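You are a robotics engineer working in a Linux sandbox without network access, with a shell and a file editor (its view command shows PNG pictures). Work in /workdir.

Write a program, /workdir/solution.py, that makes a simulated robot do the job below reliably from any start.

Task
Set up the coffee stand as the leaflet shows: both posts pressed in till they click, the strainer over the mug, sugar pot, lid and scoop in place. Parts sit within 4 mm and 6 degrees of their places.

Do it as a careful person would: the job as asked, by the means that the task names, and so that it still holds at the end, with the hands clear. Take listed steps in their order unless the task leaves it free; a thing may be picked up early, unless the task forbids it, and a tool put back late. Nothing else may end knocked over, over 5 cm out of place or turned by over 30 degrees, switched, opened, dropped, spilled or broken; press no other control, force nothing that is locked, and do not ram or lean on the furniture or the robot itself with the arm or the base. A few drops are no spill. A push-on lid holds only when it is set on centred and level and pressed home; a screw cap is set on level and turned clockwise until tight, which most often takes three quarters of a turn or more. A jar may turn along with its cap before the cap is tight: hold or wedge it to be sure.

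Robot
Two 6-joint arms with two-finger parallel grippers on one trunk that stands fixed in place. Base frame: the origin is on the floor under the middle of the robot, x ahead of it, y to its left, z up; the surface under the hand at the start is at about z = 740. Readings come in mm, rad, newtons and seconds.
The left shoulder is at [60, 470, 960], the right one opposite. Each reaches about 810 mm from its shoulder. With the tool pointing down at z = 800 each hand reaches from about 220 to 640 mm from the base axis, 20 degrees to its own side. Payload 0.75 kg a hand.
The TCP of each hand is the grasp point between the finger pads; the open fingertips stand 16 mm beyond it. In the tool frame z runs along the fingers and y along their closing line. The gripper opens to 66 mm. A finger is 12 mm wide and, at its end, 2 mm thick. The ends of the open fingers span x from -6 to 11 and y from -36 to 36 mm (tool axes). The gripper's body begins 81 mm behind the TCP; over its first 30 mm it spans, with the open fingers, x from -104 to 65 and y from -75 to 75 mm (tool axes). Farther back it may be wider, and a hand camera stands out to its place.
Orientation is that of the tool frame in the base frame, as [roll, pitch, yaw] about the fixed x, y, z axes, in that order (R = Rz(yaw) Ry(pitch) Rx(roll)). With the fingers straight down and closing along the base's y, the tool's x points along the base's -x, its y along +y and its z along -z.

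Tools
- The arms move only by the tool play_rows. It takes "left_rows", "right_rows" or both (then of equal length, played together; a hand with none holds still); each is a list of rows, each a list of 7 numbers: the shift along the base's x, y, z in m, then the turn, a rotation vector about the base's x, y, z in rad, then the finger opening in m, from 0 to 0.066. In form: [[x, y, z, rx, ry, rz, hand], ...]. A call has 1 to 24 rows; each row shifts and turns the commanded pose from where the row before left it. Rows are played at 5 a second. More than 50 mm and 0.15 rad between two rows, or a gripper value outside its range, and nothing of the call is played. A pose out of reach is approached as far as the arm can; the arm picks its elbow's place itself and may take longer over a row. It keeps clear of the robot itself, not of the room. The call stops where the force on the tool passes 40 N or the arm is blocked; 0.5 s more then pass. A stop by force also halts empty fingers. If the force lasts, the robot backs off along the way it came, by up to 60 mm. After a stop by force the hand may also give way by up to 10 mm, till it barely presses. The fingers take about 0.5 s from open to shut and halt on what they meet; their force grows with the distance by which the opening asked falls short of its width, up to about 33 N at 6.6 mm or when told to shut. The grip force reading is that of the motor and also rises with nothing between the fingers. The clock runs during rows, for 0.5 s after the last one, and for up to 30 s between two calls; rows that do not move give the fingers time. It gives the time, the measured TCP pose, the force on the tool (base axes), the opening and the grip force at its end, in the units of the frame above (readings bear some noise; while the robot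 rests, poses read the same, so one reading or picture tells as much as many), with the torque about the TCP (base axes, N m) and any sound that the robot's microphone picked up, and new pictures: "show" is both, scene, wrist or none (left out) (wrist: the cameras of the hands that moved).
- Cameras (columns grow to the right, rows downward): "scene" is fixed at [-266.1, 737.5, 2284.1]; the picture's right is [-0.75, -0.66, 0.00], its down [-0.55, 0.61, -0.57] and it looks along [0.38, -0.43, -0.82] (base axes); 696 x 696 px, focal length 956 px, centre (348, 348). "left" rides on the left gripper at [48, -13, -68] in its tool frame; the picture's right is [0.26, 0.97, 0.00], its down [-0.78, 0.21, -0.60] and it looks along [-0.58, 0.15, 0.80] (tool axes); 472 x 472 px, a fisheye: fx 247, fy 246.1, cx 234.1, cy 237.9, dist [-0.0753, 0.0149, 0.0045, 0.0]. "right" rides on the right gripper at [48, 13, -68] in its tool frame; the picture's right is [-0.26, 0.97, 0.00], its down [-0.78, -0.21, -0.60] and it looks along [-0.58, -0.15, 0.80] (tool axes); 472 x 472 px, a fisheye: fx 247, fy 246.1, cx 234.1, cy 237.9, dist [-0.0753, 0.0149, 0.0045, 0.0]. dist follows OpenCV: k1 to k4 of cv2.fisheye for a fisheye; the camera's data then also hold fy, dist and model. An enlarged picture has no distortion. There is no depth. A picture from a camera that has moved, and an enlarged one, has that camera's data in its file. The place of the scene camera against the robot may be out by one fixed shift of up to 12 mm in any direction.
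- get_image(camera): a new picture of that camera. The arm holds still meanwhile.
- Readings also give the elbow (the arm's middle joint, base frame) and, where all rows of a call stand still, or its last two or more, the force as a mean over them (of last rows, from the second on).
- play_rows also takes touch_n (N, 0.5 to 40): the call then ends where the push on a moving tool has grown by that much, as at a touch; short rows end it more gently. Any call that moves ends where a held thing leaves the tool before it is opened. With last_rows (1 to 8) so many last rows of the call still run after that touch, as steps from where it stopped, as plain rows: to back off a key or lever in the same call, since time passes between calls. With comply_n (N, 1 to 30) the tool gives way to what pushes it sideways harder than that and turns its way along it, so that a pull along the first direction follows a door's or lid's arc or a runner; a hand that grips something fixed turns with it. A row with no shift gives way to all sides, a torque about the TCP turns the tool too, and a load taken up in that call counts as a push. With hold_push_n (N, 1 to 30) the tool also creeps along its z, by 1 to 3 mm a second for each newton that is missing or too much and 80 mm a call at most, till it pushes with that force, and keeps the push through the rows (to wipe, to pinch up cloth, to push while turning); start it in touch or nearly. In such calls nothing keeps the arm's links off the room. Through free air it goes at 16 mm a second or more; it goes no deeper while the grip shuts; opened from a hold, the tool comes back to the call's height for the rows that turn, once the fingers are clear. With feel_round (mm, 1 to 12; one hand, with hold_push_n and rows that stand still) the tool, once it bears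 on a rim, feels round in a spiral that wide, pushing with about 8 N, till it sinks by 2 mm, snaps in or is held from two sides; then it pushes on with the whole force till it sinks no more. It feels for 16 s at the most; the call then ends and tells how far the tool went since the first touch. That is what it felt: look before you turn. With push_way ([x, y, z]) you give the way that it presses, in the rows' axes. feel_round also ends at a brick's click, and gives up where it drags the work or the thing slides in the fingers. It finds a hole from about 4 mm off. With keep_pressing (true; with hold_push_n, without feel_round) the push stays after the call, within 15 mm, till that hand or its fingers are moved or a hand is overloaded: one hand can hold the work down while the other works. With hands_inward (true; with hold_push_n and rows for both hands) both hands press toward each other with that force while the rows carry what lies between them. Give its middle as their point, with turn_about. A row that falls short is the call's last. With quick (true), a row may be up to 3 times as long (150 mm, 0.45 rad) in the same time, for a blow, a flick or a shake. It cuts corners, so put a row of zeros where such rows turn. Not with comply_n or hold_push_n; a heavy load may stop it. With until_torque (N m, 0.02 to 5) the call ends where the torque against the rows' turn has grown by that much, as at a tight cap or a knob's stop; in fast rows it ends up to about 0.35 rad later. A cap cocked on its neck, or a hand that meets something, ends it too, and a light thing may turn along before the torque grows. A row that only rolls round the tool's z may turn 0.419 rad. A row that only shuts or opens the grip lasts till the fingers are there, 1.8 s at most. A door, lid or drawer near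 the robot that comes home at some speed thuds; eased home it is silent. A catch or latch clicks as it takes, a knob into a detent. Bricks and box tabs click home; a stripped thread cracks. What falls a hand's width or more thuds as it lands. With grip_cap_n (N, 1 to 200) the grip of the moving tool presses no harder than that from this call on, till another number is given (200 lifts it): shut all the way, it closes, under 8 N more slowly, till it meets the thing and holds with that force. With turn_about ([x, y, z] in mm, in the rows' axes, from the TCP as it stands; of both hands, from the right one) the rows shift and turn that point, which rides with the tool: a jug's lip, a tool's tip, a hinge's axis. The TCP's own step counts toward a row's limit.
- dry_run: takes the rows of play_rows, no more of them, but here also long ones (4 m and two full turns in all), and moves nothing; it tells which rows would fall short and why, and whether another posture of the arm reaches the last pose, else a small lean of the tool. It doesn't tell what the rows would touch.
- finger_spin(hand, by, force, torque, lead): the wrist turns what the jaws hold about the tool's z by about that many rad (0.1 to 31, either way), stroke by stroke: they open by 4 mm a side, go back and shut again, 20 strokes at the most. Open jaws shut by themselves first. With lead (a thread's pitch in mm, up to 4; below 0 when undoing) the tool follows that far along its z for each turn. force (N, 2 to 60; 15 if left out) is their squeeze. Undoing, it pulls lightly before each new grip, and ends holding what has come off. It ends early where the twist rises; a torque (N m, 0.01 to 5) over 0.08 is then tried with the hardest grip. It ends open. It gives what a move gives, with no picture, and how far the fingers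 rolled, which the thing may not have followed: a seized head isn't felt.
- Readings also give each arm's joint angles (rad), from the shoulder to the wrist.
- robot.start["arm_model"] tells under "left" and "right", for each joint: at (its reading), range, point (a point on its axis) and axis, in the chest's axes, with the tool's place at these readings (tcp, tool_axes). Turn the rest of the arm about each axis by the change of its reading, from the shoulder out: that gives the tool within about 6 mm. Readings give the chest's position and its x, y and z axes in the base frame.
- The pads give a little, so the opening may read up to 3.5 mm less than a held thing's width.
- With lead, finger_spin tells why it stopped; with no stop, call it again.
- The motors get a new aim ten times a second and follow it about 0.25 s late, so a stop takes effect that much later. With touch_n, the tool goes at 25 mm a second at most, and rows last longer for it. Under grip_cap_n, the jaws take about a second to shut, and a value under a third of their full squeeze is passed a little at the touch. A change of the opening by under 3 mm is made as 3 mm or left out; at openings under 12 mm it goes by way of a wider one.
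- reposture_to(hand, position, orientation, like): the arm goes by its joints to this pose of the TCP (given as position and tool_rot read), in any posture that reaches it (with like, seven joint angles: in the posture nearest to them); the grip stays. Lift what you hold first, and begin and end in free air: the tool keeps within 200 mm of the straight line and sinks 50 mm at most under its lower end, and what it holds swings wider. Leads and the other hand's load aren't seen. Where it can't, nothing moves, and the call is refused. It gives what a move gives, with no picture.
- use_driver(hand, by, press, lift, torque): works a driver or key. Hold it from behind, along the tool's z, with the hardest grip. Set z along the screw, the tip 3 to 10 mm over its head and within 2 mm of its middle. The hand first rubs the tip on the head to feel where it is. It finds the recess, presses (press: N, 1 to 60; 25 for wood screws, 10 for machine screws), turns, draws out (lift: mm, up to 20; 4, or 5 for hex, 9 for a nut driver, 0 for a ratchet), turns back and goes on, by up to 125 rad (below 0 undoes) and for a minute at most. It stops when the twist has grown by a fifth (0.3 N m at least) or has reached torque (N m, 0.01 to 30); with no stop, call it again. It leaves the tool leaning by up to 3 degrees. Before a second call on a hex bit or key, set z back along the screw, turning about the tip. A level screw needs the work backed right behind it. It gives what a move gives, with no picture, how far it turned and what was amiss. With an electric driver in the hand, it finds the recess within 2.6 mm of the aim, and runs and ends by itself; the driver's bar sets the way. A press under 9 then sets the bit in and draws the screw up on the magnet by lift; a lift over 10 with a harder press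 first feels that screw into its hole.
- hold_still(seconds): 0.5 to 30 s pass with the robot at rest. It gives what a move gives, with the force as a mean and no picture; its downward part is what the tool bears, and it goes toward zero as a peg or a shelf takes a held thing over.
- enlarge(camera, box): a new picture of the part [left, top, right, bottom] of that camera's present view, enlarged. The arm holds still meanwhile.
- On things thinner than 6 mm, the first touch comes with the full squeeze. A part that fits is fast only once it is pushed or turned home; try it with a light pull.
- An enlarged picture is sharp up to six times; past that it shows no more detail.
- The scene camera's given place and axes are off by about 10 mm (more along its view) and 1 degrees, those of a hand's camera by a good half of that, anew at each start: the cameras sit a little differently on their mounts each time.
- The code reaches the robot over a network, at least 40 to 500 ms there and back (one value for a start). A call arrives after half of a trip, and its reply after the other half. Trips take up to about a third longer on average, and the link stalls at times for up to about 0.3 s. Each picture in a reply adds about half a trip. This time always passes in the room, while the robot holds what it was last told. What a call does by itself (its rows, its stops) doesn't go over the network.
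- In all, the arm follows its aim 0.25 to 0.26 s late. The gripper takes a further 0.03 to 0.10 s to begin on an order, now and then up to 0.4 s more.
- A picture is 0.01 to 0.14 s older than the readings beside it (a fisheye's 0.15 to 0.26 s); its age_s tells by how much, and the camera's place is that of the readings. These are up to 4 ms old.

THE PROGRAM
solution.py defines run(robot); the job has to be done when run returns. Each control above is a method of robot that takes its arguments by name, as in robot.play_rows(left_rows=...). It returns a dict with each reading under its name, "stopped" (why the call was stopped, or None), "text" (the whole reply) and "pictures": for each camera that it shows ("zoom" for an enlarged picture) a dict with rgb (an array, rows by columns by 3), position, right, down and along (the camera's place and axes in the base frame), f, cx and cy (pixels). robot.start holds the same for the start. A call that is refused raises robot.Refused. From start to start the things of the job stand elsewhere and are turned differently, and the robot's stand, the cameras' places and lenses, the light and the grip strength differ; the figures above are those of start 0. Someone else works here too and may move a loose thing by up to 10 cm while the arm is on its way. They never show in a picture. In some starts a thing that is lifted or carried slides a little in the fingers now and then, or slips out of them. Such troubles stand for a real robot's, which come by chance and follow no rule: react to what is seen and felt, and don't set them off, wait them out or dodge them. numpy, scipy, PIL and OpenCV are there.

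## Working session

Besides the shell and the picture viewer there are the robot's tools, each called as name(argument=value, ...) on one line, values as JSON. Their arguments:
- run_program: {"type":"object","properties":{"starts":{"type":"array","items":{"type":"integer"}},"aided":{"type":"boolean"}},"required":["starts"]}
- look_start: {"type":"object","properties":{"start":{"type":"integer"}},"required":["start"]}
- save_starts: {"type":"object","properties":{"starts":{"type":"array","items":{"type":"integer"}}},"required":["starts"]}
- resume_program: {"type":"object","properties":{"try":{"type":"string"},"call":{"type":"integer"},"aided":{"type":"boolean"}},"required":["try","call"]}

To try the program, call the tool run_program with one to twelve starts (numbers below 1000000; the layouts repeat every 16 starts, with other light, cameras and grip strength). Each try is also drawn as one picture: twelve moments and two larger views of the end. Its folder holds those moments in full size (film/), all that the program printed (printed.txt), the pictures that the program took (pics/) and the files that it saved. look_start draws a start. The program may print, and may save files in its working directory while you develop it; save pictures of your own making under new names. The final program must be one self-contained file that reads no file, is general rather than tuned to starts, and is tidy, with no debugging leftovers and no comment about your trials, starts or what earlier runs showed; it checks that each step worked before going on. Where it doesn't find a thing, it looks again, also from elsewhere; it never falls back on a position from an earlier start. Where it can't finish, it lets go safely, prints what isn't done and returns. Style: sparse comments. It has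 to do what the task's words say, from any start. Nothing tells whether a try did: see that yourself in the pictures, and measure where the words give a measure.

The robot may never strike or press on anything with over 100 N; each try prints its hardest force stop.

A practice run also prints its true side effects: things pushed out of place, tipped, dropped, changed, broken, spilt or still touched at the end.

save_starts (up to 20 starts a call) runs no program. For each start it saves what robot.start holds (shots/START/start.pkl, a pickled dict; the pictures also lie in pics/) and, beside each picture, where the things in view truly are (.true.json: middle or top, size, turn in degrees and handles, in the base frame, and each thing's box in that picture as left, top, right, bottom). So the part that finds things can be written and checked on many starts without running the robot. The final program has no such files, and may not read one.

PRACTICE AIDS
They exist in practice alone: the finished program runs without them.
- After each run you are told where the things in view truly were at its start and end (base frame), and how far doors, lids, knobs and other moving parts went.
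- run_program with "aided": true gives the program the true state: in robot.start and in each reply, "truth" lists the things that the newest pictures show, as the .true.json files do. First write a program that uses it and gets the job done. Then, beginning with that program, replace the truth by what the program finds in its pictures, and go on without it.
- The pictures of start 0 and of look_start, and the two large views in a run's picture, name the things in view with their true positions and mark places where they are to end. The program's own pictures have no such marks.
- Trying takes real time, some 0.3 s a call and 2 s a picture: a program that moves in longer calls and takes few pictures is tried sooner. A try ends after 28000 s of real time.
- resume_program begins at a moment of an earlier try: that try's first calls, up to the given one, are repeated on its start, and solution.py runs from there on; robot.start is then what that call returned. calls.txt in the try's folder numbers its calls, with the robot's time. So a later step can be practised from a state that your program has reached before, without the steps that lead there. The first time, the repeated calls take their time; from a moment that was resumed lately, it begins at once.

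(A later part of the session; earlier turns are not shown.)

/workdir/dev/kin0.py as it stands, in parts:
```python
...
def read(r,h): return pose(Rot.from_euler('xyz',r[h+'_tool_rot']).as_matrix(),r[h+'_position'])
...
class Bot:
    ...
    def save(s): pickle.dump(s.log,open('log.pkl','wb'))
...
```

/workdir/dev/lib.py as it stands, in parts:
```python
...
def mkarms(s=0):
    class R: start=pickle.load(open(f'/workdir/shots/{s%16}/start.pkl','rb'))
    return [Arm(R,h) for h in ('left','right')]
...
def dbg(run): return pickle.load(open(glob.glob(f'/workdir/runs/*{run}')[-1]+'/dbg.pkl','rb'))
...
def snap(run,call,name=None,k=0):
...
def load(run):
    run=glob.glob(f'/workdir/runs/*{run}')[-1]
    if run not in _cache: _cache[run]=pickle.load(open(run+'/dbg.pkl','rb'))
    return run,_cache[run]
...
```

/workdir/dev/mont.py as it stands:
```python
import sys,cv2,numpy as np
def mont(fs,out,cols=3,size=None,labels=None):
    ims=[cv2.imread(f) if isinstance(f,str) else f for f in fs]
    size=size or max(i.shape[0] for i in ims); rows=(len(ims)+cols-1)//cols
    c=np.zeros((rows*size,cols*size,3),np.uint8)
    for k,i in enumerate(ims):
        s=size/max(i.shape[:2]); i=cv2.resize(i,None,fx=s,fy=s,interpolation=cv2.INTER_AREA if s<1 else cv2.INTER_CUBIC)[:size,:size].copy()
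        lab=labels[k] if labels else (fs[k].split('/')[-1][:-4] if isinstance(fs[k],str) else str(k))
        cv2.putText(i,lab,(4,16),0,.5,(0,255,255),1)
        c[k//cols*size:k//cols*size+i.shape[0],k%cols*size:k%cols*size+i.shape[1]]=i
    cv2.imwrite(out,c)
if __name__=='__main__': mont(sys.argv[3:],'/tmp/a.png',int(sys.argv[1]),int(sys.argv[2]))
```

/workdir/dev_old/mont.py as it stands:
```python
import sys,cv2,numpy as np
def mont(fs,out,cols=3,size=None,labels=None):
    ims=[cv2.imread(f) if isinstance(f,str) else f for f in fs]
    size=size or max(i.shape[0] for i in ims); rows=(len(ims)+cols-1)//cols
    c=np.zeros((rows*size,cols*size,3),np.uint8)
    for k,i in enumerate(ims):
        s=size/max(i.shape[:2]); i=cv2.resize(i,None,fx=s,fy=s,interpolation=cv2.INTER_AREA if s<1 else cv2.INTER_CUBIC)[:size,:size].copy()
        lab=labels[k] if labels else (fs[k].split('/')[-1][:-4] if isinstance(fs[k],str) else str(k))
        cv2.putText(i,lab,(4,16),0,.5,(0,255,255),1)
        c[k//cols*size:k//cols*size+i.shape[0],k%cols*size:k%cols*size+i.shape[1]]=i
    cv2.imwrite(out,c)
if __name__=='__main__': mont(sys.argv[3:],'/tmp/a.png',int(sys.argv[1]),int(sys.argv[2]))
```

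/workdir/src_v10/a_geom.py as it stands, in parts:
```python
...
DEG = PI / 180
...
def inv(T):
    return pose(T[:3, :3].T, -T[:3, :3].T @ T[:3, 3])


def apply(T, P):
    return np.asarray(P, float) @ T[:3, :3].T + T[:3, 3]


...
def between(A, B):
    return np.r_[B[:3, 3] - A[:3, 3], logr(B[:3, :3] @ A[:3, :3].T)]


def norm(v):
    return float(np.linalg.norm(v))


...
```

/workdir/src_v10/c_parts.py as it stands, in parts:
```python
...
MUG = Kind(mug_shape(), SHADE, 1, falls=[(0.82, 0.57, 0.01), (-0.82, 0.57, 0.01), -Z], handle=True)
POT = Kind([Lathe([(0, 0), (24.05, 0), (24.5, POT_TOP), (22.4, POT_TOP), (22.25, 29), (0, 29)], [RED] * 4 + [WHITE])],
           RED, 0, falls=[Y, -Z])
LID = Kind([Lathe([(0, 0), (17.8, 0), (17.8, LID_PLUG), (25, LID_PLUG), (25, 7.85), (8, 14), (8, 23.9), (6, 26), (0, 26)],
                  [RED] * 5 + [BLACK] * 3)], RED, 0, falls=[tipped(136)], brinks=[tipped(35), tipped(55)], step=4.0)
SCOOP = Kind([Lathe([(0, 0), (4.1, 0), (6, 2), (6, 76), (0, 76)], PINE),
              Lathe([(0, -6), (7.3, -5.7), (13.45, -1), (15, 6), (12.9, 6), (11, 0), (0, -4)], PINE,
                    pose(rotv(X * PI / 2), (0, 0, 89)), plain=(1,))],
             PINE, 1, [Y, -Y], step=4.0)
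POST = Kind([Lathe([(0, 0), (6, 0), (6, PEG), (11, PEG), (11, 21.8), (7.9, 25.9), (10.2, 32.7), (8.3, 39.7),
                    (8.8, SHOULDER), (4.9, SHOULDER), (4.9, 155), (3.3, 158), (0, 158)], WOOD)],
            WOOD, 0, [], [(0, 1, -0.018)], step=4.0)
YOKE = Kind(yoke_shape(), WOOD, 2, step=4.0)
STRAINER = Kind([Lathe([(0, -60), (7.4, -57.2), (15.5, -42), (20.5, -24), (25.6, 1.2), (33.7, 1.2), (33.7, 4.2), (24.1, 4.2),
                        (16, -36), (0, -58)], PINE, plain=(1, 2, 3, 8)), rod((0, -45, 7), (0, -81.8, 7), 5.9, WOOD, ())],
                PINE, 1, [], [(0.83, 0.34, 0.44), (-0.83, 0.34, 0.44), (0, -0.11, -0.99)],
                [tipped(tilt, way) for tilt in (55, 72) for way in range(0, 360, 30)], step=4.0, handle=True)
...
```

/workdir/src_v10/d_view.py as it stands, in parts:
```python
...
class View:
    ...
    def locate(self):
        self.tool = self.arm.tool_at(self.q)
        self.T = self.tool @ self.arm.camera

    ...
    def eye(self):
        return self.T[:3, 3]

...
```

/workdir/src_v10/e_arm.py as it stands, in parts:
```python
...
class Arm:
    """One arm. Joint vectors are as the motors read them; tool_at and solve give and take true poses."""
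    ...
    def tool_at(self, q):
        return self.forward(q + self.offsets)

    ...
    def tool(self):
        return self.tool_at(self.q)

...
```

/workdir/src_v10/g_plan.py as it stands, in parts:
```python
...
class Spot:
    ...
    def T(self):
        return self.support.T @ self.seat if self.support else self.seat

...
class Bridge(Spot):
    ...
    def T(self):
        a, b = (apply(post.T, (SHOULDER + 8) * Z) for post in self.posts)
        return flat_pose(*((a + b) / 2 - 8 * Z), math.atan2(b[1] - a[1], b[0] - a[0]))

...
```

```bash
cd /workdir; cat dev/dbg.py; grep -n "yoke" runs/024_start100/log.txt | sed 's/  */ /g' | cut -c1-200 | sed -n 30,50p; grep -h SLIP runs/0{17,18,19,20,21,22,23,24}*/log.txt | sed 's/  */ /g' | cut -c1-120
```

```text
# ======== debugging wrapper
import pickle, time as _time, traceback
np.set_printoptions(suppress=True, linewidth=250, precision=1)
_S = dict(clock=0.0, calls=0, snaps=[], truth={}, pic=None, replies=[])
_NAMES={'stand base':'base','coffee scoop':'scoop','enamel mug':'mug','sugar pot':'pot','sugar pot lid':'lid','ring yoke':'yoke','flannel strainer':'strainer','turned post':'post','strainer beaker':'beaker','yoke rest':'rest','peg block':'block'}
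def note(*a):
    line = ' '.join((f'{x:.1f}' if isinstance(x, float) else str(x)).replace('\n', ' | ') for x in a)
    with open('log.txt', 'a') as f: f.write(f"{_S['clock']:6.1f} #{_S['calls']} {line}\n")
    if line.startswith('====='): print(f"{_S['clock']:.0f}", line[6:], end='; ')
class _Robot:
    def __init__(s, r): s._r = r; s.start = r.start; s.Refused = r.Refused
    def __getattr__(s, n):
        f = getattr(s._r, n)
        def g(**k):
            try: rep = f(**k)
            except Exception as e:
                note('REFUSED', n, e); raise
            if _S['calls'] > globals().get('MAXCALLS', 1100): raise RuntimeError('too many calls')
            _S['calls'] += 1; _S['clock'] = rep.get('clock', _S['clock'])
            if rep.get('truth'): _S['truth'] = rep['truth']
            if rep.get('stopped'): note('STOP', n, rep['stopped'])
            for l in rep['text'].split('\n'):
                if any(x in l for x in ('sound', 'heard', 'thud', 'click', 'reach')): note('TEXT', l[:200])
            _S['replies'].append((n, k, {a: b for a, b in rep.items() if a != 'pictures'}, {c: {a: b for a, b in p.items() if a != 'rgb'} for c, p in (rep.get('pictures') or {}).items()}))
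            return rep
        return g
_view_init = View.__init__
def _vi(s, p, a):
    _view_init(s, p, a); s.call = _S['calls']; s.truth = _S['truth']
View.__init__ = _vi
def _state(w):
    return dict(P=w.P.astype(np.float32), arms=[(a.offsets.copy(), a.camera.copy(), a.white, a.q.copy(), a.opening, a.grip) for a in w.arms],
                things={t.name: (t.T, t.rest, t.holder and t.holder.side, t.support and t.support.name, t.seat, t.depth) for t in w.things})
def _err(view, t):
    c = [x for x in view.truth if _NAMES.get(x['name']) == t.name.split('_')[0]]
    if not c or t.T is None: return ''
    m = apply(t.pose, {'mug': (0, -10, 28), 'strainer': (0, -24, -24)}.get(t.name, t.kind.mid)); x = min(c, key=lambda x: norm(m - x['centre']))
    return f"err{m - x['centre']} true{x['centre']} yaw{x['yaw']:.0f}/{yaw_of(t.pose) / DEG:.0f} tilt{x['tilt']}/{tilt_of(t.pose) / DEG:.0f}"
_sight = World.sight
def _si(w, view, t, *a, **k):
    st = _state(w); A = inv(view.arm.tool_at(view.q)) @ t.T if not t.holder else t.T
    r = _sight(w, view, t, *a, **k)
    B = inv(view.arm.tool_at(view.q)) @ t.T if not t.holder else t.T; d = between(A, B); R = view.tool[:3, :3]
    _S['snaps'].append((view.call, t.name, view.arm.side, view.q, view.opening, view.f, view.centre, st, t.fit.T, r))
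    note(f"   see {t.name}{'*' * bool(t.holder)} p{view.call} {r} q{t.fit.quality:.2f} c{t.fit.cover:.0f} d{R @ d[:3]}{R @ d[3:] / DEG}", _err(view, t))
    return r
World.sight = _si
_consider = Inquiry.consider
def _co(q, views, close):
    t0 = _time.process_time(); t = q.thing
    _S.setdefault('inq', []).append(dict(name=t.name, state=_state(q.world), close=close, guess=q.guess, last=t.last and t.last.T, truth=views[0].truth,
        spots=[(s.T, s.support.name, s.depth) for s in q.spots], views=[(v.call, v.arm.side, v.q, v.opening, v.f, v.centre) for v in views]))
    r = _consider(q, views, close)
    tr = [(x['centre'], x['tilt']) for x in views[0].truth if _NAMES.get(x['name']) == t.name.split('_')[0]]
    note(f"  INQ{len(_S['inq']) - 1} {t.name} {'close' if close else 'wide'} p{views[0].call}", *[f"{m:.2f}{np.round(v, 2).tolist()}{apply(g[0], t.kind.mid).round()}t{tilt_of(g[0]) / DEG:.0f}" for m, v, g in q.results[:2]], 'true', tr, f'[{_time.process_time() - t0:.0f}s]')
    return r
Inquiry.consider = _co
def _wrap(cls, name, fmt):
    f = getattr(cls, name)
    def g(*a, **k):
        t = _time.process_time(); r = f(*a, **k); note(fmt(r, *a, **k), f'[{_time.process_time() - t:.1f}s]'); return r
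    setattr(cls, name, g)
_wrap(World, 'find', lambda r, w, t, *a, **k: f"  find {t.name} {r}")
_wrap(Job, 'plan', lambda r, j, t, *a, **k: f"PLAN {t.name} " + ('none' if not r else f"{r.arm.side} cost{r.cost:.1f} w{r.grip.width} gc{r.grip.cost:.1f} lean{math.acos(-r.pick[2, 2]) / DEG:.0f}>{math.acos(-r.drop[2, 2]) / DEG:.0f} to {r.spot.support and r.spot.support.name}{r.spot.T[:3, 3]}"))
for _n in ('make_room', 'rake', 'open_route'): _wrap(Job, _n, lambda r, j, t, _n=_n: f'REMEDY {_n} {t.name} {r}')
_wrap(Arm, 'settle', lambda r, a, T, p=(0, 0, 0), *x, **k: f"  settle {apply(T, p) - apply(a.tool, p)}{between(a.tool, T)[3:] / DEG} f{a.force}")
_wrap(Arm, 'set_grip', lambda r, a, o, *x, **k: f"  grip {o} -> {a.opening:.1f} f{a.force}")
_run = run
def run(robot):
    _S['start'] = {a: ({c: {x: y for x, y in p.items() if x != 'rgb'} for c, p in b.items()} if a == 'pictures' else b) for a, b in robot.start.items()}
    try: _run(_Robot(robot))
    except Exception: note(traceback.format_exc()); print(traceback.format_exc()[-600:])
    finally: pickle.dump(_S, open('dbg.pkl', 'wb'))
434: 678.8 #347 see yoke* p347 True q0.91 c214 d[-0. -0. -0.][-0. 0. -0.] err[-1.6 7.1 0.1] true[543.0, 64.0, 948.0] yaw5/6 tilt2/2
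438: 682.6 #349 see yoke* p349 True q0.92 c207 d[-0. 0. -0.][ 0. -0. 0.] err[-2.5 7.8 -0.3] true[539.0, 107.0, 934.0] yaw5/6 tilt2/1
442: 685.0 #351 see yoke* p351 True q0.92 c213 d[-0. 0. -0.][-0. 0. -0.] err[-1.5 7.1 0.4] true[544.0, 65.0, 934.0] yaw6/6 tilt1/1
444: 691.5 #355 see yoke* p355 True q0.93 c213 d[-0. 0. -0.][-0. 0. -0.] err[-1. 7.3 0.3] true[541.0, 67.0, 925.0] yaw6/7 tilt1/1
450: 695.9 #358 see yoke* p358 True q0.93 c212 d[-0. 0. -0.][-0. 0. 0.] err[-1. 7.4 -0.2] true[540.0, 66.0, 917.0] yaw6/6 tilt2/2
456: 702.0 #362 see yoke* p362 True q0.94 c195 d[ 0. 0. -0.][-0. 0. 0.] err[-1.2 6.4 0.5] true[540.0, 67.0, 900.0] yaw5/6 tilt0/0
465: 707.2 #365 see yoke p365 True q0.97 c162 d[ 0.1 -0. -0.1][-0.2 0.2 0.4] err[-1.1 7. 0.3] true[540.0, 67.0, 900.0] yaw5/6 tilt0/0
466: 707.2 #365 ===== yoke
501: 773.4 #401 PLAN strainer left cost2.1 w11.9 gc0.0 lean46>46 to yoke[538.8 73.9 906.1] [0.0s]
510: 812.6 #421 PLAN strainer left cost0.6 w11.9 gc0.0 lean47>46 to yoke[538.4 73.8 906. ] [0.0s]
513: 818.8 #423 see yoke p423 True q0.99 c131 d[-0.2 -0.9 -0.4][ 0.1 -0.2 -0.1] err[-1.8 5.8 -0.2] true[540.0, 67.0, 900.0] yaw5/6 tilt0/0
516: 818.8 #424 see yoke p424 True q0.99 c123 d[-0.1 -0.4 -0.5][-0.2 -0.1 0.1] err[-1.9 5.5 -0.5] true[540.0, 67.0, 900.0] yaw5/6 tilt0/0
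520: 829.6 #429 see yoke p429 True q0.98 c188 d[ 0. -0.1 0.7][ 0.6 0.1 -0.1] err[-1.9 5.4 0.2] true[540.0, 67.0, 900.0] yaw5/6 tilt0/0
525: 835.0 #432 see yoke p432 True q0.95 c196 d[-0.3 -0.5 -0.4][-0.5 -0.1 0.6] err[-2.2 4.9 -0.1] true[540.0, 67.0, 900.0] yaw5/6 tilt0/0
530: 840.0 #435 see yoke p435 True q0.95 c177 d[0.2 0.2 0.1][-0.1 -0. 0. ] err[-2. 5.1 -0.1] true[540.0, 67.0, 900.0] yaw5/6 tilt0/0
537: 845.0 #439 see yoke p439 True q0.95 c209 d[-0.3 0.2 0.2][ 0.1 -0. 0.1] err[-2.2 5.3 0.2] true[540.0, 67.0, 900.0] yaw5/6 tilt0/0
542: 852.0 #442 see yoke p442 True q0.95 c191 d[ 0.1 -0.2 -0.1][0. 0. 0.] err[-2.1 5.1 0.1] true[540.0, 67.0, 900.0] yaw5/6 tilt0/0
548: 857.9 #445 see yoke p445 True q0.94 c82 d[0.2 0.9 0.6][-2.4 -0.1 0.4] err[-2. 5.2 0.6] true[540.0, 68.0, 900.0] yaw5/7 tilt3/2
552: 865.1 #449 see yoke p449 True q0.93 c83 d[0.2 0.3 0.3][-0.6 -0.1 0.3] err[-2.9 6.6 -0.2] true[541.0, 67.0, 901.0] yaw5/7 tilt4/3
556: 867.5 #451 see yoke p451 True q0.93 c83 d[0.1 0.2 0.2][-0.1 -0. 0.1] err[-2.9 6.8 -0. ] true[541.0, 67.0, 901.0] yaw5/7 tilt4/3
560: 873.6 #454 see yoke p454 True q0.99 c102 d[-0.5 -0.2 -0.8][ 2.7 0.4 -1.5] err[-3.4 6.3 0.2] true[541.0, 67.0, 900.0] yaw5/6 tilt0/0
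 337.8 #158 SLIP lid [ 0.4 0. -2.8 -0. -0.5 0.1] 0.45 0.91
 544.0 #271 SLIP post_b [ 2.4 -1.3 -8.2 -0.5 -0.7 0. ] 0.74 0.93
 857.9 #445 SLIP strainer [ 0.7 -0.3 2.7 -2.6 -1.3 0.5] 0.34 0.87
 515.1 #306 SLIP strainer [-0.1 1.4 -0.8 0.3 -0.4 0.3] 0.74 0.90
 358.4 #187 SLIP scoop [-0.8 -2.1 0.1 -2.2 0.8 -0.2] 0.81 0.92
 406.1 #224 SLIP scoop [-0.4 2.3 0.1 2.2 0.4 0.4] 0.75 0.89
 518.4 #289 SLIP post_b [ 0.7 0.1 -3.4 -0.2 -0.5 -0. ] 0.77 0.87
 772.3 #445 SLIP strainer [-1. 0.8 -4.5 3.4 4.6 0.2] 0.40 0.80
 249.4 #122 SLIP lid [ 0.1 0.2 -2.6 0.2 -0.4 -0.1] 0.36 0.86
 338.9 #157 SLIP post_a [-2.1 -0.3 0.4 -0.1 1. -0. ] 0.67 0.89
 432.6 #214 SLIP post_a [-1.1 0.1 0.6 0.1 0.4 -0. ] 0.72 0.88
 587.0 #354 SLIP strainer [-0.5 -0.1 3.9 3.2 -0.9 0. ] 0.42 0.95
 158.2 #81 SLIP pot [ 0.7 -0.9 -1.9 -3.4 -2.8 0.2] 0.65 0.92
 353.6 #194 SLIP post_a [ 1.3 0.5 -5.1 0.4 -0.3 0.1] 0.73 0.91
 408.1 #225 SLIP post_b [ 1. -1.6 -5.3 -0.6 -0.3 -0.1] 0.67 0.95
 504.3 #254 SLIP scoop [ 2.7 -1.7 0.7 -1. -1.7 0.1] 0.48 0.87grep: runs/017*/log.txt: No such file or directory
```

```bash
cd /workdir; cat > dev/droop.py <<'E'
exec(open('/workdir/dev/lib.py').read())
arms=dict(zip(('left','right'),mkarms()))
K=dict(mug=MUG,pot=POT,lid=LID,scoop=SCOOP,post_a=POST,post_b=POST,yoke=YOKE,strainer=STRAINER)
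rows=[]
for r in sorted(glob.glob('/workdir/runs/0*')):
    if not os.path.exists(r+'/dbg.pkl') or int(r.split('/')[-1][:3])<int(sys.argv[1]): continue
    S=pickle.load(open(r+'/dbg.pkl','rb')); seq={}
    for call,name,side,q,op,f,c,st,fit,ok in S['snaps']:
        if name not in K: continue
        T,_,h,*_=st['things'][name]
        if not h: seq.pop(name,None); continue
        a=arms[side]; a.offsets=st['arms'][side=='right'][0]; tool=a.tool_at(q)
        H=inv(tool)@fit if ok else None
        if H is None: continue
        if name in seq:
            tool0,H0,call0,op0=seq[name]
            if norm(tool[:3,3]-tool0[:3,3])>50:
                k=K[name]; d=apply(tool@H,k.hull)-apply(tool@H0,k.hull); lever=(apply(tool0@H0,k.cloud).mean(0)-tool0[:3,3]); tq=np.cross(lever,Z)
                rows.append((name[:4],r.split('/')[-1],call0,call,round(op0),-d[:,2].min(),np.linalg.norm(d,axis=1).max(),norm(between(H0,H)[3:])/DEG,abs(tq@tool0[:3,1]),norm(tq)))
        seq[name]=(tool,H,call,op)
pickle.dump(rows,open('/tmp/droop.pkl','wb'))
for n in sorted({r[0] for r in rows}):
    R=[r for r in rows if r[0]==n]; d=np.array([r[5] for r in R]); print(n,len(R),'sink 50/90/99/max',np.percentile(d,[50,90,99,100]))
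    for r in sorted(R,key=lambda r:-r[5])[:5]: print('    ',*[f'{x:.1f}' if isinstance(x,float) else x for x in r[1:]])
print('levers'); 
for r in rows:
    if r[0]=='yoke' and r[8]>25: print('    ',*[f'{x:.1f}' if isinstance(x,float) else x for x in r[1:]])
E
python3 dev/droop.py 7
```

```text
lid 91 sink 50/90/99/max [0.14 0.72 5.55 8.13]
     014_start8 106 109 14 8.1 8.1 1.3 3.5 3.5
     018_start54 130 132 15 5.3 5.3 0.3 6.7 6.7
     024_start100 156 158 15 3.0 3.0 0.6 5.2 5.2
     019_start70 153 155 15 1.8 1.8 0.4 6.7 6.7
     022_start89 96 99 15 0.9 0.9 0.2 8.7 8.7
mug 76 sink 50/90/99/max [ 0.09  0.27 11.7  26.3 ]
     012_start27 40 43 54 26.3 26.4 4.2 2.3 2.3
     023_start96 48 50 53 6.8 6.9 3.7 4.0 4.1
     022_start80 41 43 52 5.1 5.2 2.1 4.7 5.3
     024_start154 47 50 53 4.2 4.3 0.8 6.2 6.2
     024_start100 67 70 4 0.9 0.9 0.3 2.2 23.3
post 188 sink 50/90/99/max [-0.01  0.54  3.75  6.49]
     023_start100 526 530 17 6.5 6.7 2.0 0.3 0.4
     024_start154 223 225 17 5.4 5.6 0.7 2.5 2.5
     024_start149 286 289 17 3.5 3.6 0.6 1.6 1.6
     023_start98 219 221 17 2.8 2.9 0.4 1.5 1.5
     015_start7 361 364 17 2.5 2.6 0.9 6.7 7.1
pot 86 sink 50/90/99/max [0.13 0.63 4.06 5.04]
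     014_start5 69 72 47 5.0 5.1 2.9 1.2 1.3
     024_start154 78 81 46 3.9 4.6 4.4 1.2 1.2
     023_start100 95 98 46 2.6 3.2 3.5 0.6 0.6
     023_start97 67 69 47 2.2 3.2 5.2 0.2 0.4
     015_start7 92 94 47 1.7 2.4 3.6 0.3 0.3
scoo 179 sink 50/90/99/max [0.07 0.5  4.85 5.39]
     011_start9 204 206 10 5.4 6.7 2.2 0.2 0.3
     022_start80 135 140 11 5.2 5.5 4.1 22.4 23.0
     012_start31 260 265 10 4.7 4.8 3.4 10.2 10.2
     021_start141 92 96 10 4.3 4.3 0.1 8.4 8.4
     021_start141 62 65 11 3.7 7.2 6.0 5.1 6.0
stra 85 sink 50/90/99/max [0.33 1.94 7.56 8.1 ]
     024_start149 441 445 10 8.1 8.8 5.9 57.6 59.6
     019_start74 283 285 11 7.5 8.0 4.8 47.5 54.9
     019_start76 343 346 10 6.9 7.6 4.0 51.9 53.7
     014_start12 419 422 10 6.4 7.8 4.5 52.3 54.0
     023_start142 309 311 10 5.1 6.6 4.2 55.8 57.9
yoke 118 sink 50/90/99/max [0.17 0.44 7.75 8.88]
     023_start97 244 247 31 8.9 8.9 3.9 58.6 58.6
     018_start54 323 326 12 8.2 8.7 3.0 5.9 33.8
     024_start154 252 255 31 5.6 5.6 2.2 70.1 70.1
     014_start12 193 196 31 5.3 5.3 2.3 51.2 51.2
     012_start27 337 340 31 1.3 1.5 0.7 55.7 55.7
levers
     011_start9 604 607 31 0.1 0.4 0.3 57.0 57.0
     012_start16 377 379 31 0.0 0.4 0.2 46.2 47.0
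     012_start27 337 340 31 1.3 1.5 0.7 55.7 55.7
     012_start31 413 417 31 0.4 0.4 0.1 62.2 62.2
     013_start1 242 245 31 0.2 0.3 0.2 58.5 58.5
     013_start4 260 262 31 0.2 0.2 0.0 60.3 60.3
     014_start12 193 196 31 5.3 5.3 2.3 51.2 51.2
     014_start8 297 299 31 0.4 0.4 0.2 61.6 63.1
     016_start14 401 404 31 0.4 0.5 0.3 55.9 56.2
     018_start48 241 243 31 0.1 0.2 0.1 44.0 44.7
     018_start55 546 554 31 0.1 2.4 0.9 49.0 49.0
     018_start55 755 759 31 0.5 0.6 0.3 57.4 57.5
     018_start57 259 261 31 0.1 0.2 0.0 59.7 59.7
     018_start59 287 290 31 0.7 0.7 0.3 55.3 55.3
     019_start65 234 237 31 0.2 0.5 0.3 58.4 58.4
     019_start65 240 242 31 0.0 0.1 0.0 58.4 58.4
     019_start68 265 268 31 0.2 0.2 0.1 61.1 61.1
     019_start72 308 310 31 0.2 0.3 0.1 61.9 63.4
     019_start72 311 313 31 0.1 0.1 0.1 62.6 62.6
     019_start76 306 309 31 0.2 1.4 0.3 62.5 62.5
     019_start76 312 314 31 0.1 0.2 0.1 61.7 61.7
     019_start78 394 398 31 0.3 0.3 0.1 60.5 60.5
     019_start78 399 401 31 0.1 0.1 0.1 60.2 60.2
     019_start78 401 403 31 0.0 0.2 0.1 60.3 60.3
     019_start79 281 285 31 0.4 0.4 0.1 63.2 63.2
     019_start79 286 288 31 0.1 0.1 0.1 63.1 63.1
     019_start79 288 290 31 0.0 0.1 0.0 63.0 63.0
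     022_start126 258 262 31 0.2 0.2 0.1 59.2 59.2
     022_start126 265 267 31 0.0 0.1 0.1 59.2 59.2
     022_start142 299 303 31 0.3 0.3 0.1 59.6 59.6
     022_start142 306 308 31 0.0 0.1 0.0 59.5 59.5
     022_start80 254 256 31 -0.2 0.3 0.0 45.8 46.7
     022_start80 259 261 31 0.3 0.3 0.3 47.4 47.4
     022_start88 300 302 31 0.2 0.2 0.0 61.8 63.4
     022_start89 250 252 31 0.2 0.2 0.1 60.6 60.6
     022_start89 255 257 31 0.2 0.2 0.1 60.4 60.4
     022_start91 271 274 31 0.0 0.3 0.1 53.4 53.4
     022_start91 277 279 31 0.1 0.1 0.0 53.4 53.4
     023_start100 594 597 31 0.2 0.3 0.1 62.1 62.1
     023_start107 274 277 31 0.3 0.3 0.2 54.1 54.1
     023_start107 278 280 31 0.4 0.4 0.2 53.9 53.9
     023_start107 280 282 31 0.1 0.1 0.1 54.2 54.2
     023_start111 295 299 31 0.4 0.5 0.1 64.4 64.4
     023_start111 300 302 31 0.1 0.1 0.1 64.3 64.3
     023_start111 302 304 31 0.1 0.1 0.1 64.2 64.2
     023_start124 330 333 31 0.4 0.6 0.2 59.9 59.9
     023_start124 334 336 31 0.1 0.2 0.1 59.3 59.3
     023_start124 336 338 31 0.1 0.1 0.1 59.3 59.3
     023_start142 269 273 31 0.2 0.3 0.1 60.3 60.3
     023_start142 274 276 31 0.0 0.1 0.0 60.4 60.4
     023_start142 276 278 31 0.0 0.0 0.0 60.3 60.3
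     023_start96 317 319 31 -0.1 0.2 0.1 45.9 46.8
     023_start96 320 322 31 -0.1 0.3 0.1 47.1 47.1
     023_start96 322 324 31 0.4 0.4 0.3 47.3 47.3
     023_start97 244 247 31 8.9 8.9 3.9 58.6 58.6
     023_start97 250 252 31 0.0 0.1 0.0 59.2 59.2
     024_start100 343 346 31 0.2 0.3 0.1 58.8 58.8
     024_start111 317 321 31 0.4 0.5 0.2 64.0 64.0
     024_start111 322 324 31 0.0 0.1 0.0 63.9 63.9
     024_start111 324 326 31 0.1 0.1 0.0 63.9 63.9
     024_start144 254 256 31 -0.3 0.4 0.0 45.0 45.8
     024_start144 259 261 31 -0.3 0.4 0.1 46.5 46.5
     024_start145 267 270 31 0.3 0.3 0.2 58.9 58.9
     024_start145 273 275 31 -0.0 0.2 0.0 58.9 58.9
     024_start152 397 399 31 0.1 0.2 0.0 62.7 64.2
     024_start152 400 402 31 0.1 0.2 0.1 63.3 63.3
     024_start153 295 297 31 0.1 0.2 0.1 59.5 59.5
     024_start153 298 300 31 0.1 0.1 0.0 59.4 59.4
     024_start153 300 302 31 0.1 0.1 0.0 59.4 59.4
     024_start154 252 255 31 5.6 5.6 2.2 70.1 70.1
     024_start154 258 260 31 0.1 0.2 0.1 72.2 72.2
```

```bash
cd /workdir; grep -n "PLATFORM" src/*.py; ls runs/026_start204/film runs/026_start204/pics; python3 - <<'E'
from PIL import Image
import glob
ims=[Image.open(p).convert('RGB') for p in ['runs/025_start204/pics/346_zoom.png','runs/025_start204/pics/347_zoom.png','runs/025_start204/pics/356_zoom.png',sorted(glob.glob('runs/026_start204/film/*'))[-1],sorted(glob.glob('runs/026_start204/pics/*scene.png'))[-1],sorted(glob.glob('runs/027_start204/film/*'))[-1]]]
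o=Image.new('RGB',(1500,1000))
for i,m in enumerate(ims): print(m.size); o.paste(m.resize((500,500)),(i%3*500,i//3*500))
o.save('/tmp/a.png')
E
```

```text
src/c_parts.py:85:PLATFORM = Kind(box(120, 200, -640, 640, 760, 840, BLACK), BLACK, 2, step=18.0)
src/f_world.py:75:        return Room(np.vstack([PLATFORM.cloud] + [thing.cloud for thing in self.known(*but) if not thing.holder]))
src/f_world.py:148:        bodies = [(fingers(round(view.opening, 1)), view.tool), (PLATFORM.shape, np.eye(4))]
runs/026_start204/film:
00_0s.png
01_29s.png
02_80s.png
03_107s.png
04_139s.png
05_179s.png
06_233s.png
07_313s.png
08_390s.png
09_485s.png
10_602s.png
11_691s.png

runs/026_start204/pics:
357_scene.json
357_scene.png
(472, 472)
(472, 472)
(472, 472)
(640, 400)
(696, 696)
(640, 400)
```

View /tmp/a.png

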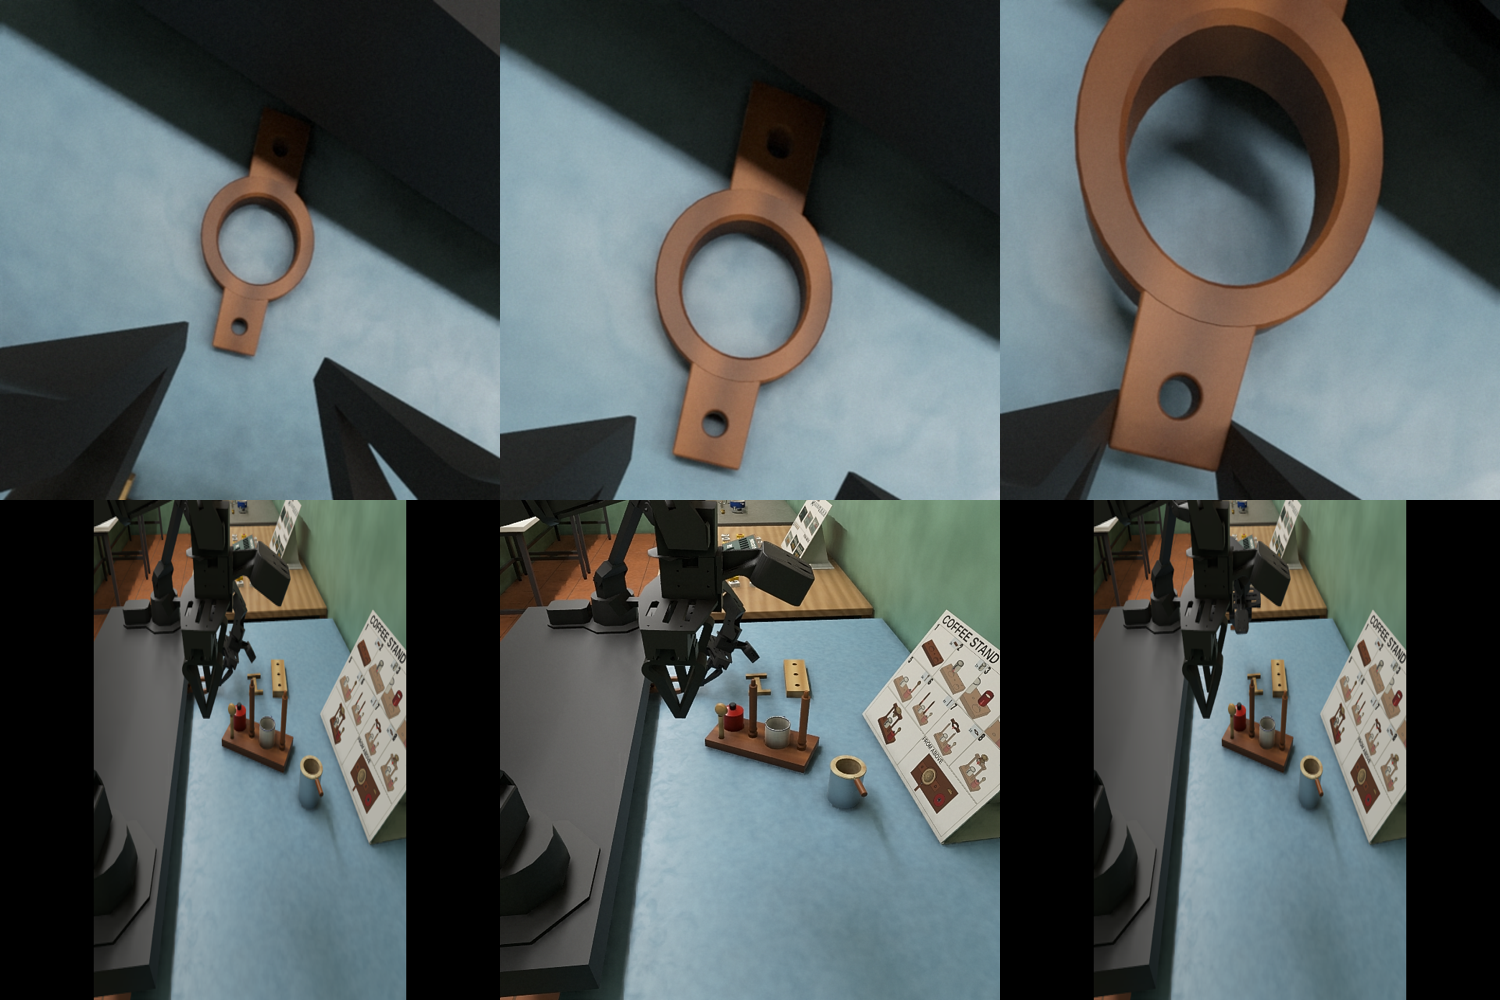

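```bash
cd /workdir; python3 - <<'E'
import json,glob,numpy as np,cv2
out=[]
for n in (338,341,346,347,351,356,377,378):
    p=f'runs/025_start204/pics/{n}_zoom'; j=json.load(open(p+'.json')); im=cv2.imread(p+'.png')
    im=(255*(im/255.)**0.45).astype(np.uint8)
    C=np.array(j['position']); R=np.array([j['right'],j['down'],j['along']])
    for (x,z),col in (((200,840),(0,0,255)),((200,800),(0,255,0)),((200,760),(255,0,0)),((200,740),(0,255,255))):
        for y in range(-300,600,15):
            c=R@(np.array([x,y,z])-C)
            if c[2]>10: cv2.circle(im,(int(j['cx']+j['f']*c[0]/c[2]),int(j['cy']+j['f']*c[1]/c[2])),2,col,-1)
    cv2.putText(im,f'{n} {C.round()}',(5,20),0,.6,(255,255,255),1)
    out.append(cv2.resize(im,(380,380)))
cv2.imwrite('/tmp/a.png',np.vstack([np.hstack(out[:4]),np.hstack(out[4:])]))
E
```

```text
(no output)
```

View /tmp/a.png

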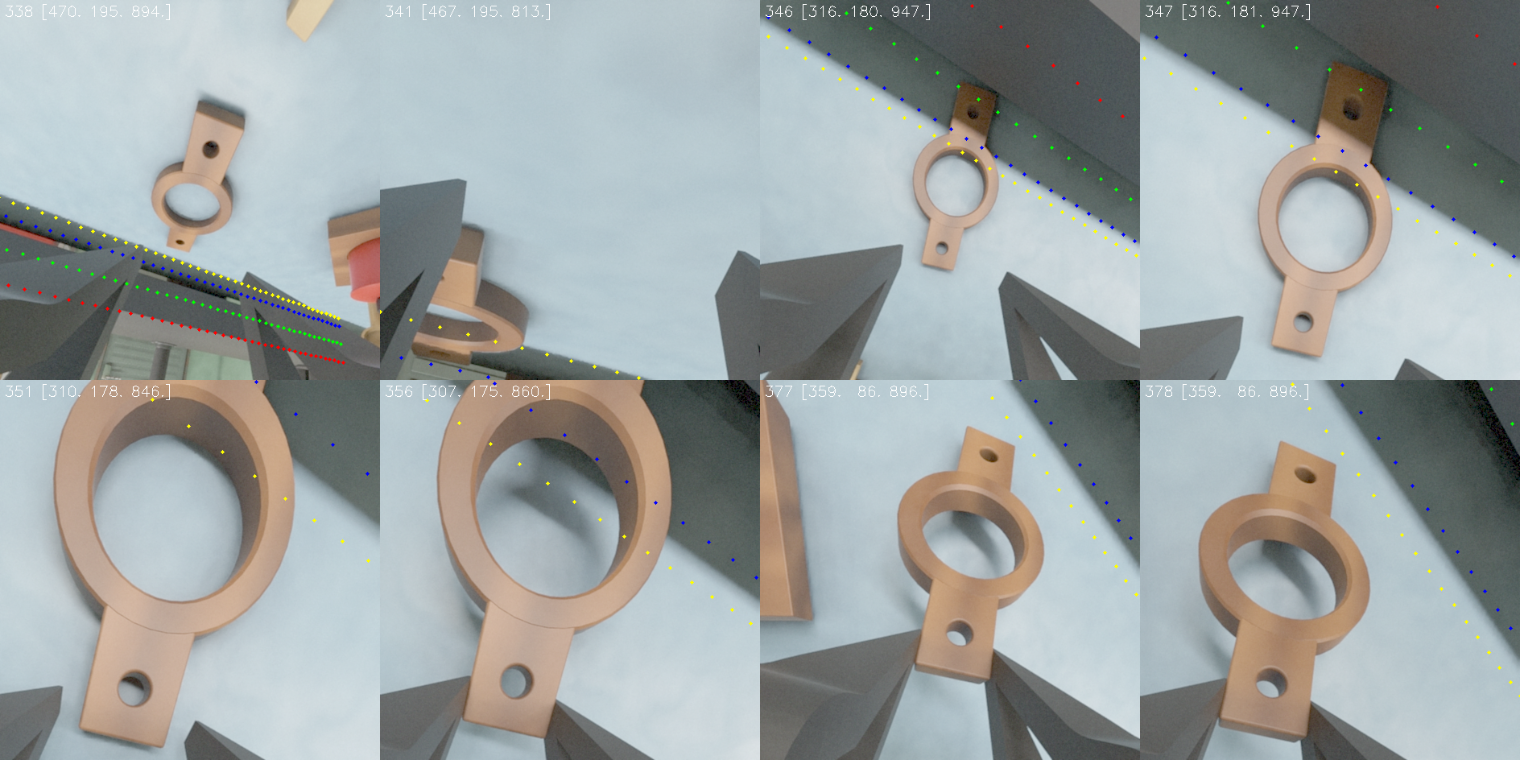

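```bash
cd /workdir; sed -n 80,140p dev/lib.py; sed -n 1,60p src/d_view.py; sed -n 78,90p src/c_parts.py
```

```text
        for side,a in arms.items():
            if side+'_rows' in k and C.get(side) is not None:
                for row in k[side+'_rows']: C[side]=nudged(C[side],np.r_[np.array(row[:3])*1000,row[3:6]])
                a.note(r)
                if r['stopped']: C[side]=a.read
                elif 'hold_push_n' in k: C[side]=None; continue
                nxt=S['replies'][i+1] if i+1<len(S['replies']) else [0]; cam=nxt[0]=='enlarge' and nxt[1]['camera']==side
                if cam: bias[side]=between(a.read,camera_of(nxt[3]['zoom'])@inv(CAMERAS[side]))
                a.q=a.inverse(nudged(a.read,bias.get(side,np.zeros(6))))
                aim=a.inverse(C[side]); out.append(dict(i=i+1,side=side,aim=aim,q=a.q,aim0=last[side][0],q0=last[side][1],rows=len(k[side+'_rows']),stopped=r['stopped'],cam=cam,force=a.force,t=r['clock'],arm=a)); last[side]=(aim,a.q)
    return out
def snap(run,call,name=None,k=0):
    run=glob.glob(f'/workdir/runs/*{run}')[-1]; S=_cache.setdefault(run,None) or _cache.__setitem__(run,pickle.load(open(run+'/dbg.pkl','rb'))) or _cache[run]
    s=[s for s in S['snaps'] if s[0]==call and name in (None,s[1])][k]; call,name,side,q,op,f,c,st,fit,r=s
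    arms=mkarms(); w=World(arms); w.P=st['P'].astype(float)
    for a,x in zip(arms,st['arms']): a.offsets,a.camera,a.white,a.q,a.opening,a.grip=x
    for t in w.things:
        t.T,t.rest,h,sup,t.seat,t.depth=st['things'][t.name]; t.holder=h and arms[h=='right']; t.support=sup and getattr(w,sup)
        if h: t.holder.held=t
    a=arms[side=='right']; keep=a.q,a.opening; a.q,a.opening=q,op
    v=View(dict(f=f,cx=c[0],cy=c[1],rgb=cv2.imread(sorted(glob.glob(f'{run}/pics/*_zoom.png'),key=lambda f:int(f.split('/')[-1].split('_')[0]))[sum(x[0]=='enlarge' for x in S['replies'][:call])-1])[:,:,::-1].copy()),a); a.q,a.opening=keep
    t=getattr(w,name); t.fitT=fit
    return w,v,t
_cache={}

def show(items,cols=3,size=600,fit=True):
    ims=[];labs=[]
    for it in items:
        w,v,t=snap(*it)
        if fit: t.T=inv(v.tool)@t.fitT if t.holder else t.fitT
        ims.append(draw(w,v,2,[t])); labs.append(' '.join(map(str,it)))
    mont(ims,'/tmp/a.png',cols,size,labs)
def loose(w,v,t,T=None,shape=None,sig=(4,4,4,.1,.1,.1),n=6):
    v.locate(); T=t.fitT if T is None else T; S=np.diag(np.square(sig)); oth=w.scenery(v,t); rng=np.random.default_rng(0)
    return max((refine(v,shape or t.kind.shape,shifted(T,rng.normal(size=3)*1.5*(k>0)),T,S,oth,(20,12,7,4)) for k in range(n)),key=lambda f:f.quality)
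def restore(st):
    arms=mkarms(); w=World(arms); w.P=st['P'].astype(float)
    for a,x in zip(arms,st['arms']): a.offsets,a.camera,a.white,a.q,a.opening,a.grip=x
    for t in w.things:
        t.T,t.rest,h,sup,t.seat,t.depth=st['things'][t.name]; t.holder=h and arms[h=='right']; t.support=sup and getattr(w,sup)
        if h: t.holder.held=t
    return w
def load(run):
    run=glob.glob(f'/workdir/runs/*{run}')[-1]
    if run not in _cache: _cache[run]=pickle.load(open(run+'/dbg.pkl','rb'))
    return run,_cache[run]
def oldview(w,run,call,side,q,op,f,c):
    run,S=load(run); a=w.arms[side=='right']; keep=a.q,a.opening; a.q,a.opening=q,op
    v=View(dict(f=f,cx=c[0],cy=c[1],rgb=cv2.imread(sorted(glob.glob(f'{run}/pics/*_zoom.png'),key=lambda f:int(f.split('/')[-1].split('_')[0]))[sum(x[0]=='enlarge' for x in S['replies'][:call])-1])[:,:,::-1].copy()),a); a.q,a.opening=keep
    return v
def inq(run,k):
    r=load(run)[1]['inq'][k]; w=restore(r['state']); t=getattr(w,r['name']); t.last=r['last'] is not None and Spot(r['last']) or None; t.astray=True
    q=Inquiry(w,t,[Spot(inv(getattr(w,n).T)@T,getattr(w,n),d) for T,n,d in r['spots']]); q.guess=r['guess']
    q.truth=[x for x in r['truth'] if NAMES.get(x['name'])==t.name.split('_')[0]]
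    return q,[oldview(w,run,*v) for v in r['views']],r['close']
def showguess(q,views,T):
    q.world.put(q.thing,T); ims=[draw(q.world,v,2,[q.thing]) for v in views]; q.thing.T=None; return ims
# ---------------------------------------------------------------- pictures

PAINT_TONES = np.array([[0, -0.21, 0.08], [-0.5, 0.42, -0.35], [-0.1, 0.17, -0.42], [-0.7, 1.1, -0.05], [0, 0, -0.04],
                        [-1.6, -0.04, 0], [-1.1, -0.25, 0.45], [-1.5, 0.3, -0.25], [-0.2, -0.17, 0.08], [-0.4, 0.08, -0.12]])


def step_up(x, lo, hi):
    return np.clip((x - lo) / (hi - lo), 0, 1)


def tones(rgb):
    """Log brightness, log red/green and log blue/green."""
    log = np.log(rgb + 8)
    return np.stack([np.log((rgb.mean(-1) + 8) / 170), log[..., 0] - log[..., 1], log[..., 2] - log[..., 1]], -1)


def paint_scores(rgb):
    """How well each colour suits each paint, from 0 to 1."""
    L, a, b = np.moveaxis(tones(rgb), -1, 0)
    warm = a - b
    yellow = step_up(-b - 0.25 * a, -0.02, 0.1)
    S = np.empty(L.shape + (10,), np.float32)
    S[..., TABLE] = step_up(-warm, -0.06, 0.08) * step_up(-b, -0.5, -0.35) * step_up(L, -1.7, -1.2)
    S[..., WOOD] = step_up(a, 0.03, 0.2) * np.maximum(yellow, step_up(-a, -0.4, -0.25)) * step_up(a + 0.55 * b, 0.0, 0.08)
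    S[..., PINE] = step_up(-b, 0.05, 0.2) * step_up(a, -0.05, 0.04) * step_up(-a - 0.55 * b, -0.08, 0.02)
    S[..., RED] = step_up(a, 0.1, 0.5) * (1 - yellow * step_up(-a, -1.1, -0.8))
    S[..., WHITE] = step_up(warm, -0.26, -0.12) * step_up(-warm, -0.4, -0.25) * step_up(L, -1.2, -0.8)
    S[..., BLACK] = step_up(-np.abs(warm), -0.45, -0.25) * step_up(-L, 0.55, 1.0)
    S[..., NAVY] = step_up(b, 0.17, 0.3) * step_up(-L, 0.2, 0.5)
    S[..., HOLE] = step_up(-L, 0.5, 1.0)
    S[..., STEEL] = 0.5
    S[..., SHADE] = step_up(warm, -0.2, -0.08) * step_up(-warm, -0.6, -0.4)
    return S


class View:
    """An enlarged picture from a hand camera, whose pose (x right, y down, z ahead) follows the calibration."""

    def __init__(self, picture, arm):
        self.arm, self.q, self.opening = arm, arm.q.copy(), arm.opening
        self.f, self.centre = picture["f"], np.array([picture["cx"], picture["cy"]])
        self.raw = picture["rgb"]
        self.size = len(self.raw)
        self.develop()
        self.locate()

    def develop(self):
        self.rgb = cv2.GaussianBlur(self.raw.astype(np.float32), (0, 0), 0.7) * np.float32(self.arm.white)
        self.S = paint_scores(self.rgb)

    def locate(self):
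        self.tool = self.arm.tool_at(self.q)
        self.T = self.tool @ self.arm.camera

    @property
    def eye(self):
        return self.T[:3, 3]

    def project(self, P):
        C = (P - self.eye) @ self.T[:3, :3]
                [tipped(tilt, way) for tilt in (55, 72) for way in range(0, 360, 30)], step=4.0, handle=True)
BEAKER = Kind([Lathe([(0, 0), (32, 0), (32, BEAKER_TOP), (30, BEAKER_TOP), (30, 2), (0, 2)], STEEL)], STEEL, 0, step=7.0)
BLOCK = Kind(box(-90, 90, -30, 30, 0, BLOCK_TOP, PINE, [(x, 0, 6.8, 8) for x in BLOCK_SPOTS]), PINE, 2, step=7.0)
REST = Kind(box(-51, -39.4, -30, 30, 0, 12, PINE) + box(39.4, 51, -30, 30, 0, 12, PINE)
            + box(-39.4, 39.4, -8, 8, 0, 5.2, PINE), PINE, 2, step=4.0)
LEAFLET = Kind([Block([(x, y, z) for x, z in ((-130, 0), (0, 266), (130, 0)) for y in (-210, 210)], WHITE)], WHITE, 2,
               step=18.0)
PLATFORM = Kind(box(120, 200, -640, 640, 760, 840, BLACK), BLACK, 2, step=18.0)

TIP, FINGER = 16.0, 90.0
HAND_BOXES = np.array([[[-26, -77, -98], [26, 77, -72]], [[-116, -24, -138], [22, 24, -93]],
                       [[20, -25, -96], [67, 25, -68]], [[-38, -38, -222], [38, 38, -130]]], float)
```

```bash
cd /workdir; cat > /tmp/pl.py <<'E'
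exec(open('/workdir/dev/lib.py').read())
c=[]
for run in ('024_start100','024_start111','024_start144','024_start145','024_start152','024_start153','024_start154'):
    r,S=load(run); seen=set()
    for call,name,side,q,op,f,cc,st,fit,ok in S['snaps']:
        if call in seen or call<100: continue
        seen.add(call); a=Arm.__new__(Arm); a.sign=-1 if side=='left' else 1; a.shoulder=np.array([60,-470.*a.sign,960]); x=st['arms'][side=='right']; a.offsets=x[0]; T=a.tool_at(q)@x[1]
        P=np.array([(200,y,z) for y in range(-300,400,20) for z in (780,840)]); C=(P-T[:3,3])@T[:3,:3]; uv=C[:,:2]/C[:,2:]*f+cc
        ins=((C[:,2]>20)&(uv>10).all(1)&(uv[:,0]<460)&(uv[:,1]<300)).reshape(-1,2).all(1).sum()
        if ins>3: c.append((T[2,3],ins,run,call,name,T[:3,3].round()))
c.sort(key=lambda x:x[0]); 
pick=[]; 
for x in c:
    if all(x[2]!=p[2] or abs(x[3]-p[3])>15 for p in pick): pick.append(x)
ims=[]
for x in pick[:8]:
    print(x); w,v,t=snap(x[2],x[3],x[4]); v.locate(); im=(255*(v.raw[:,:,::-1]/255.)**.45).astype(np.uint8).copy()
    for (xx,z),col in (((200,840),(0,0,255)),((200,800),(0,255,0)),((200,780),(255,0,0)),((200,740),(0,255,255))):
        for y in range(-400,600,15):
            C=(np.array([xx,y,z])-v.eye)@v.T[:3,:3]
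            if C[2]>10: cv2.circle(im,tuple(int(u) for u in C[:2]/C[2]*v.f+v.centre),2,col,-1)
    cv2.putText(im,f'{v.eye.round()}',(5,460),0,.6,(255,255,255),1); ims.append(cv2.resize(im,(380,380)))
cv2.imwrite('/tmp/a.png',np.vstack([np.hstack(ims[:4]),np.hstack(ims[4:])]))
E
python3 /tmp/pl.py
```

```text
(np.float64(775.3646825828453), np.int64(23), '024_start111', 237, 'scoop', array([ 360., -101.,  775.]))
(np.float64(801.8588569512026), np.int64(19), '024_start111', 220, 'scoop', array([ 359., -100.,  802.]))
(np.float64(958.8211557790391), np.int64(10), '024_start144', 163, 'scoop', array([429.,  13., 959.]))
(np.float64(962.2874124365514), np.int64(4), '024_start145', 158, 'rest', array([374., 433., 962.]))
(np.float64(972.6858077785777), np.int64(4), '024_start152', 497, 'strainer', array([450., -64., 973.]))
(np.float64(984.4683406011975), np.int64(7), '024_start144', 224, 'post_b', array([236., 179., 984.]))
(np.float64(1001.9587367584315), np.int64(7), '024_start145', 240, 'post_a', array([ 281.,  -12., 1002.]))
(np.float64(1020.8255080625279), np.int64(4), '024_start144', 265, 'yoke', array([ 255.,  132., 1021.]))
```

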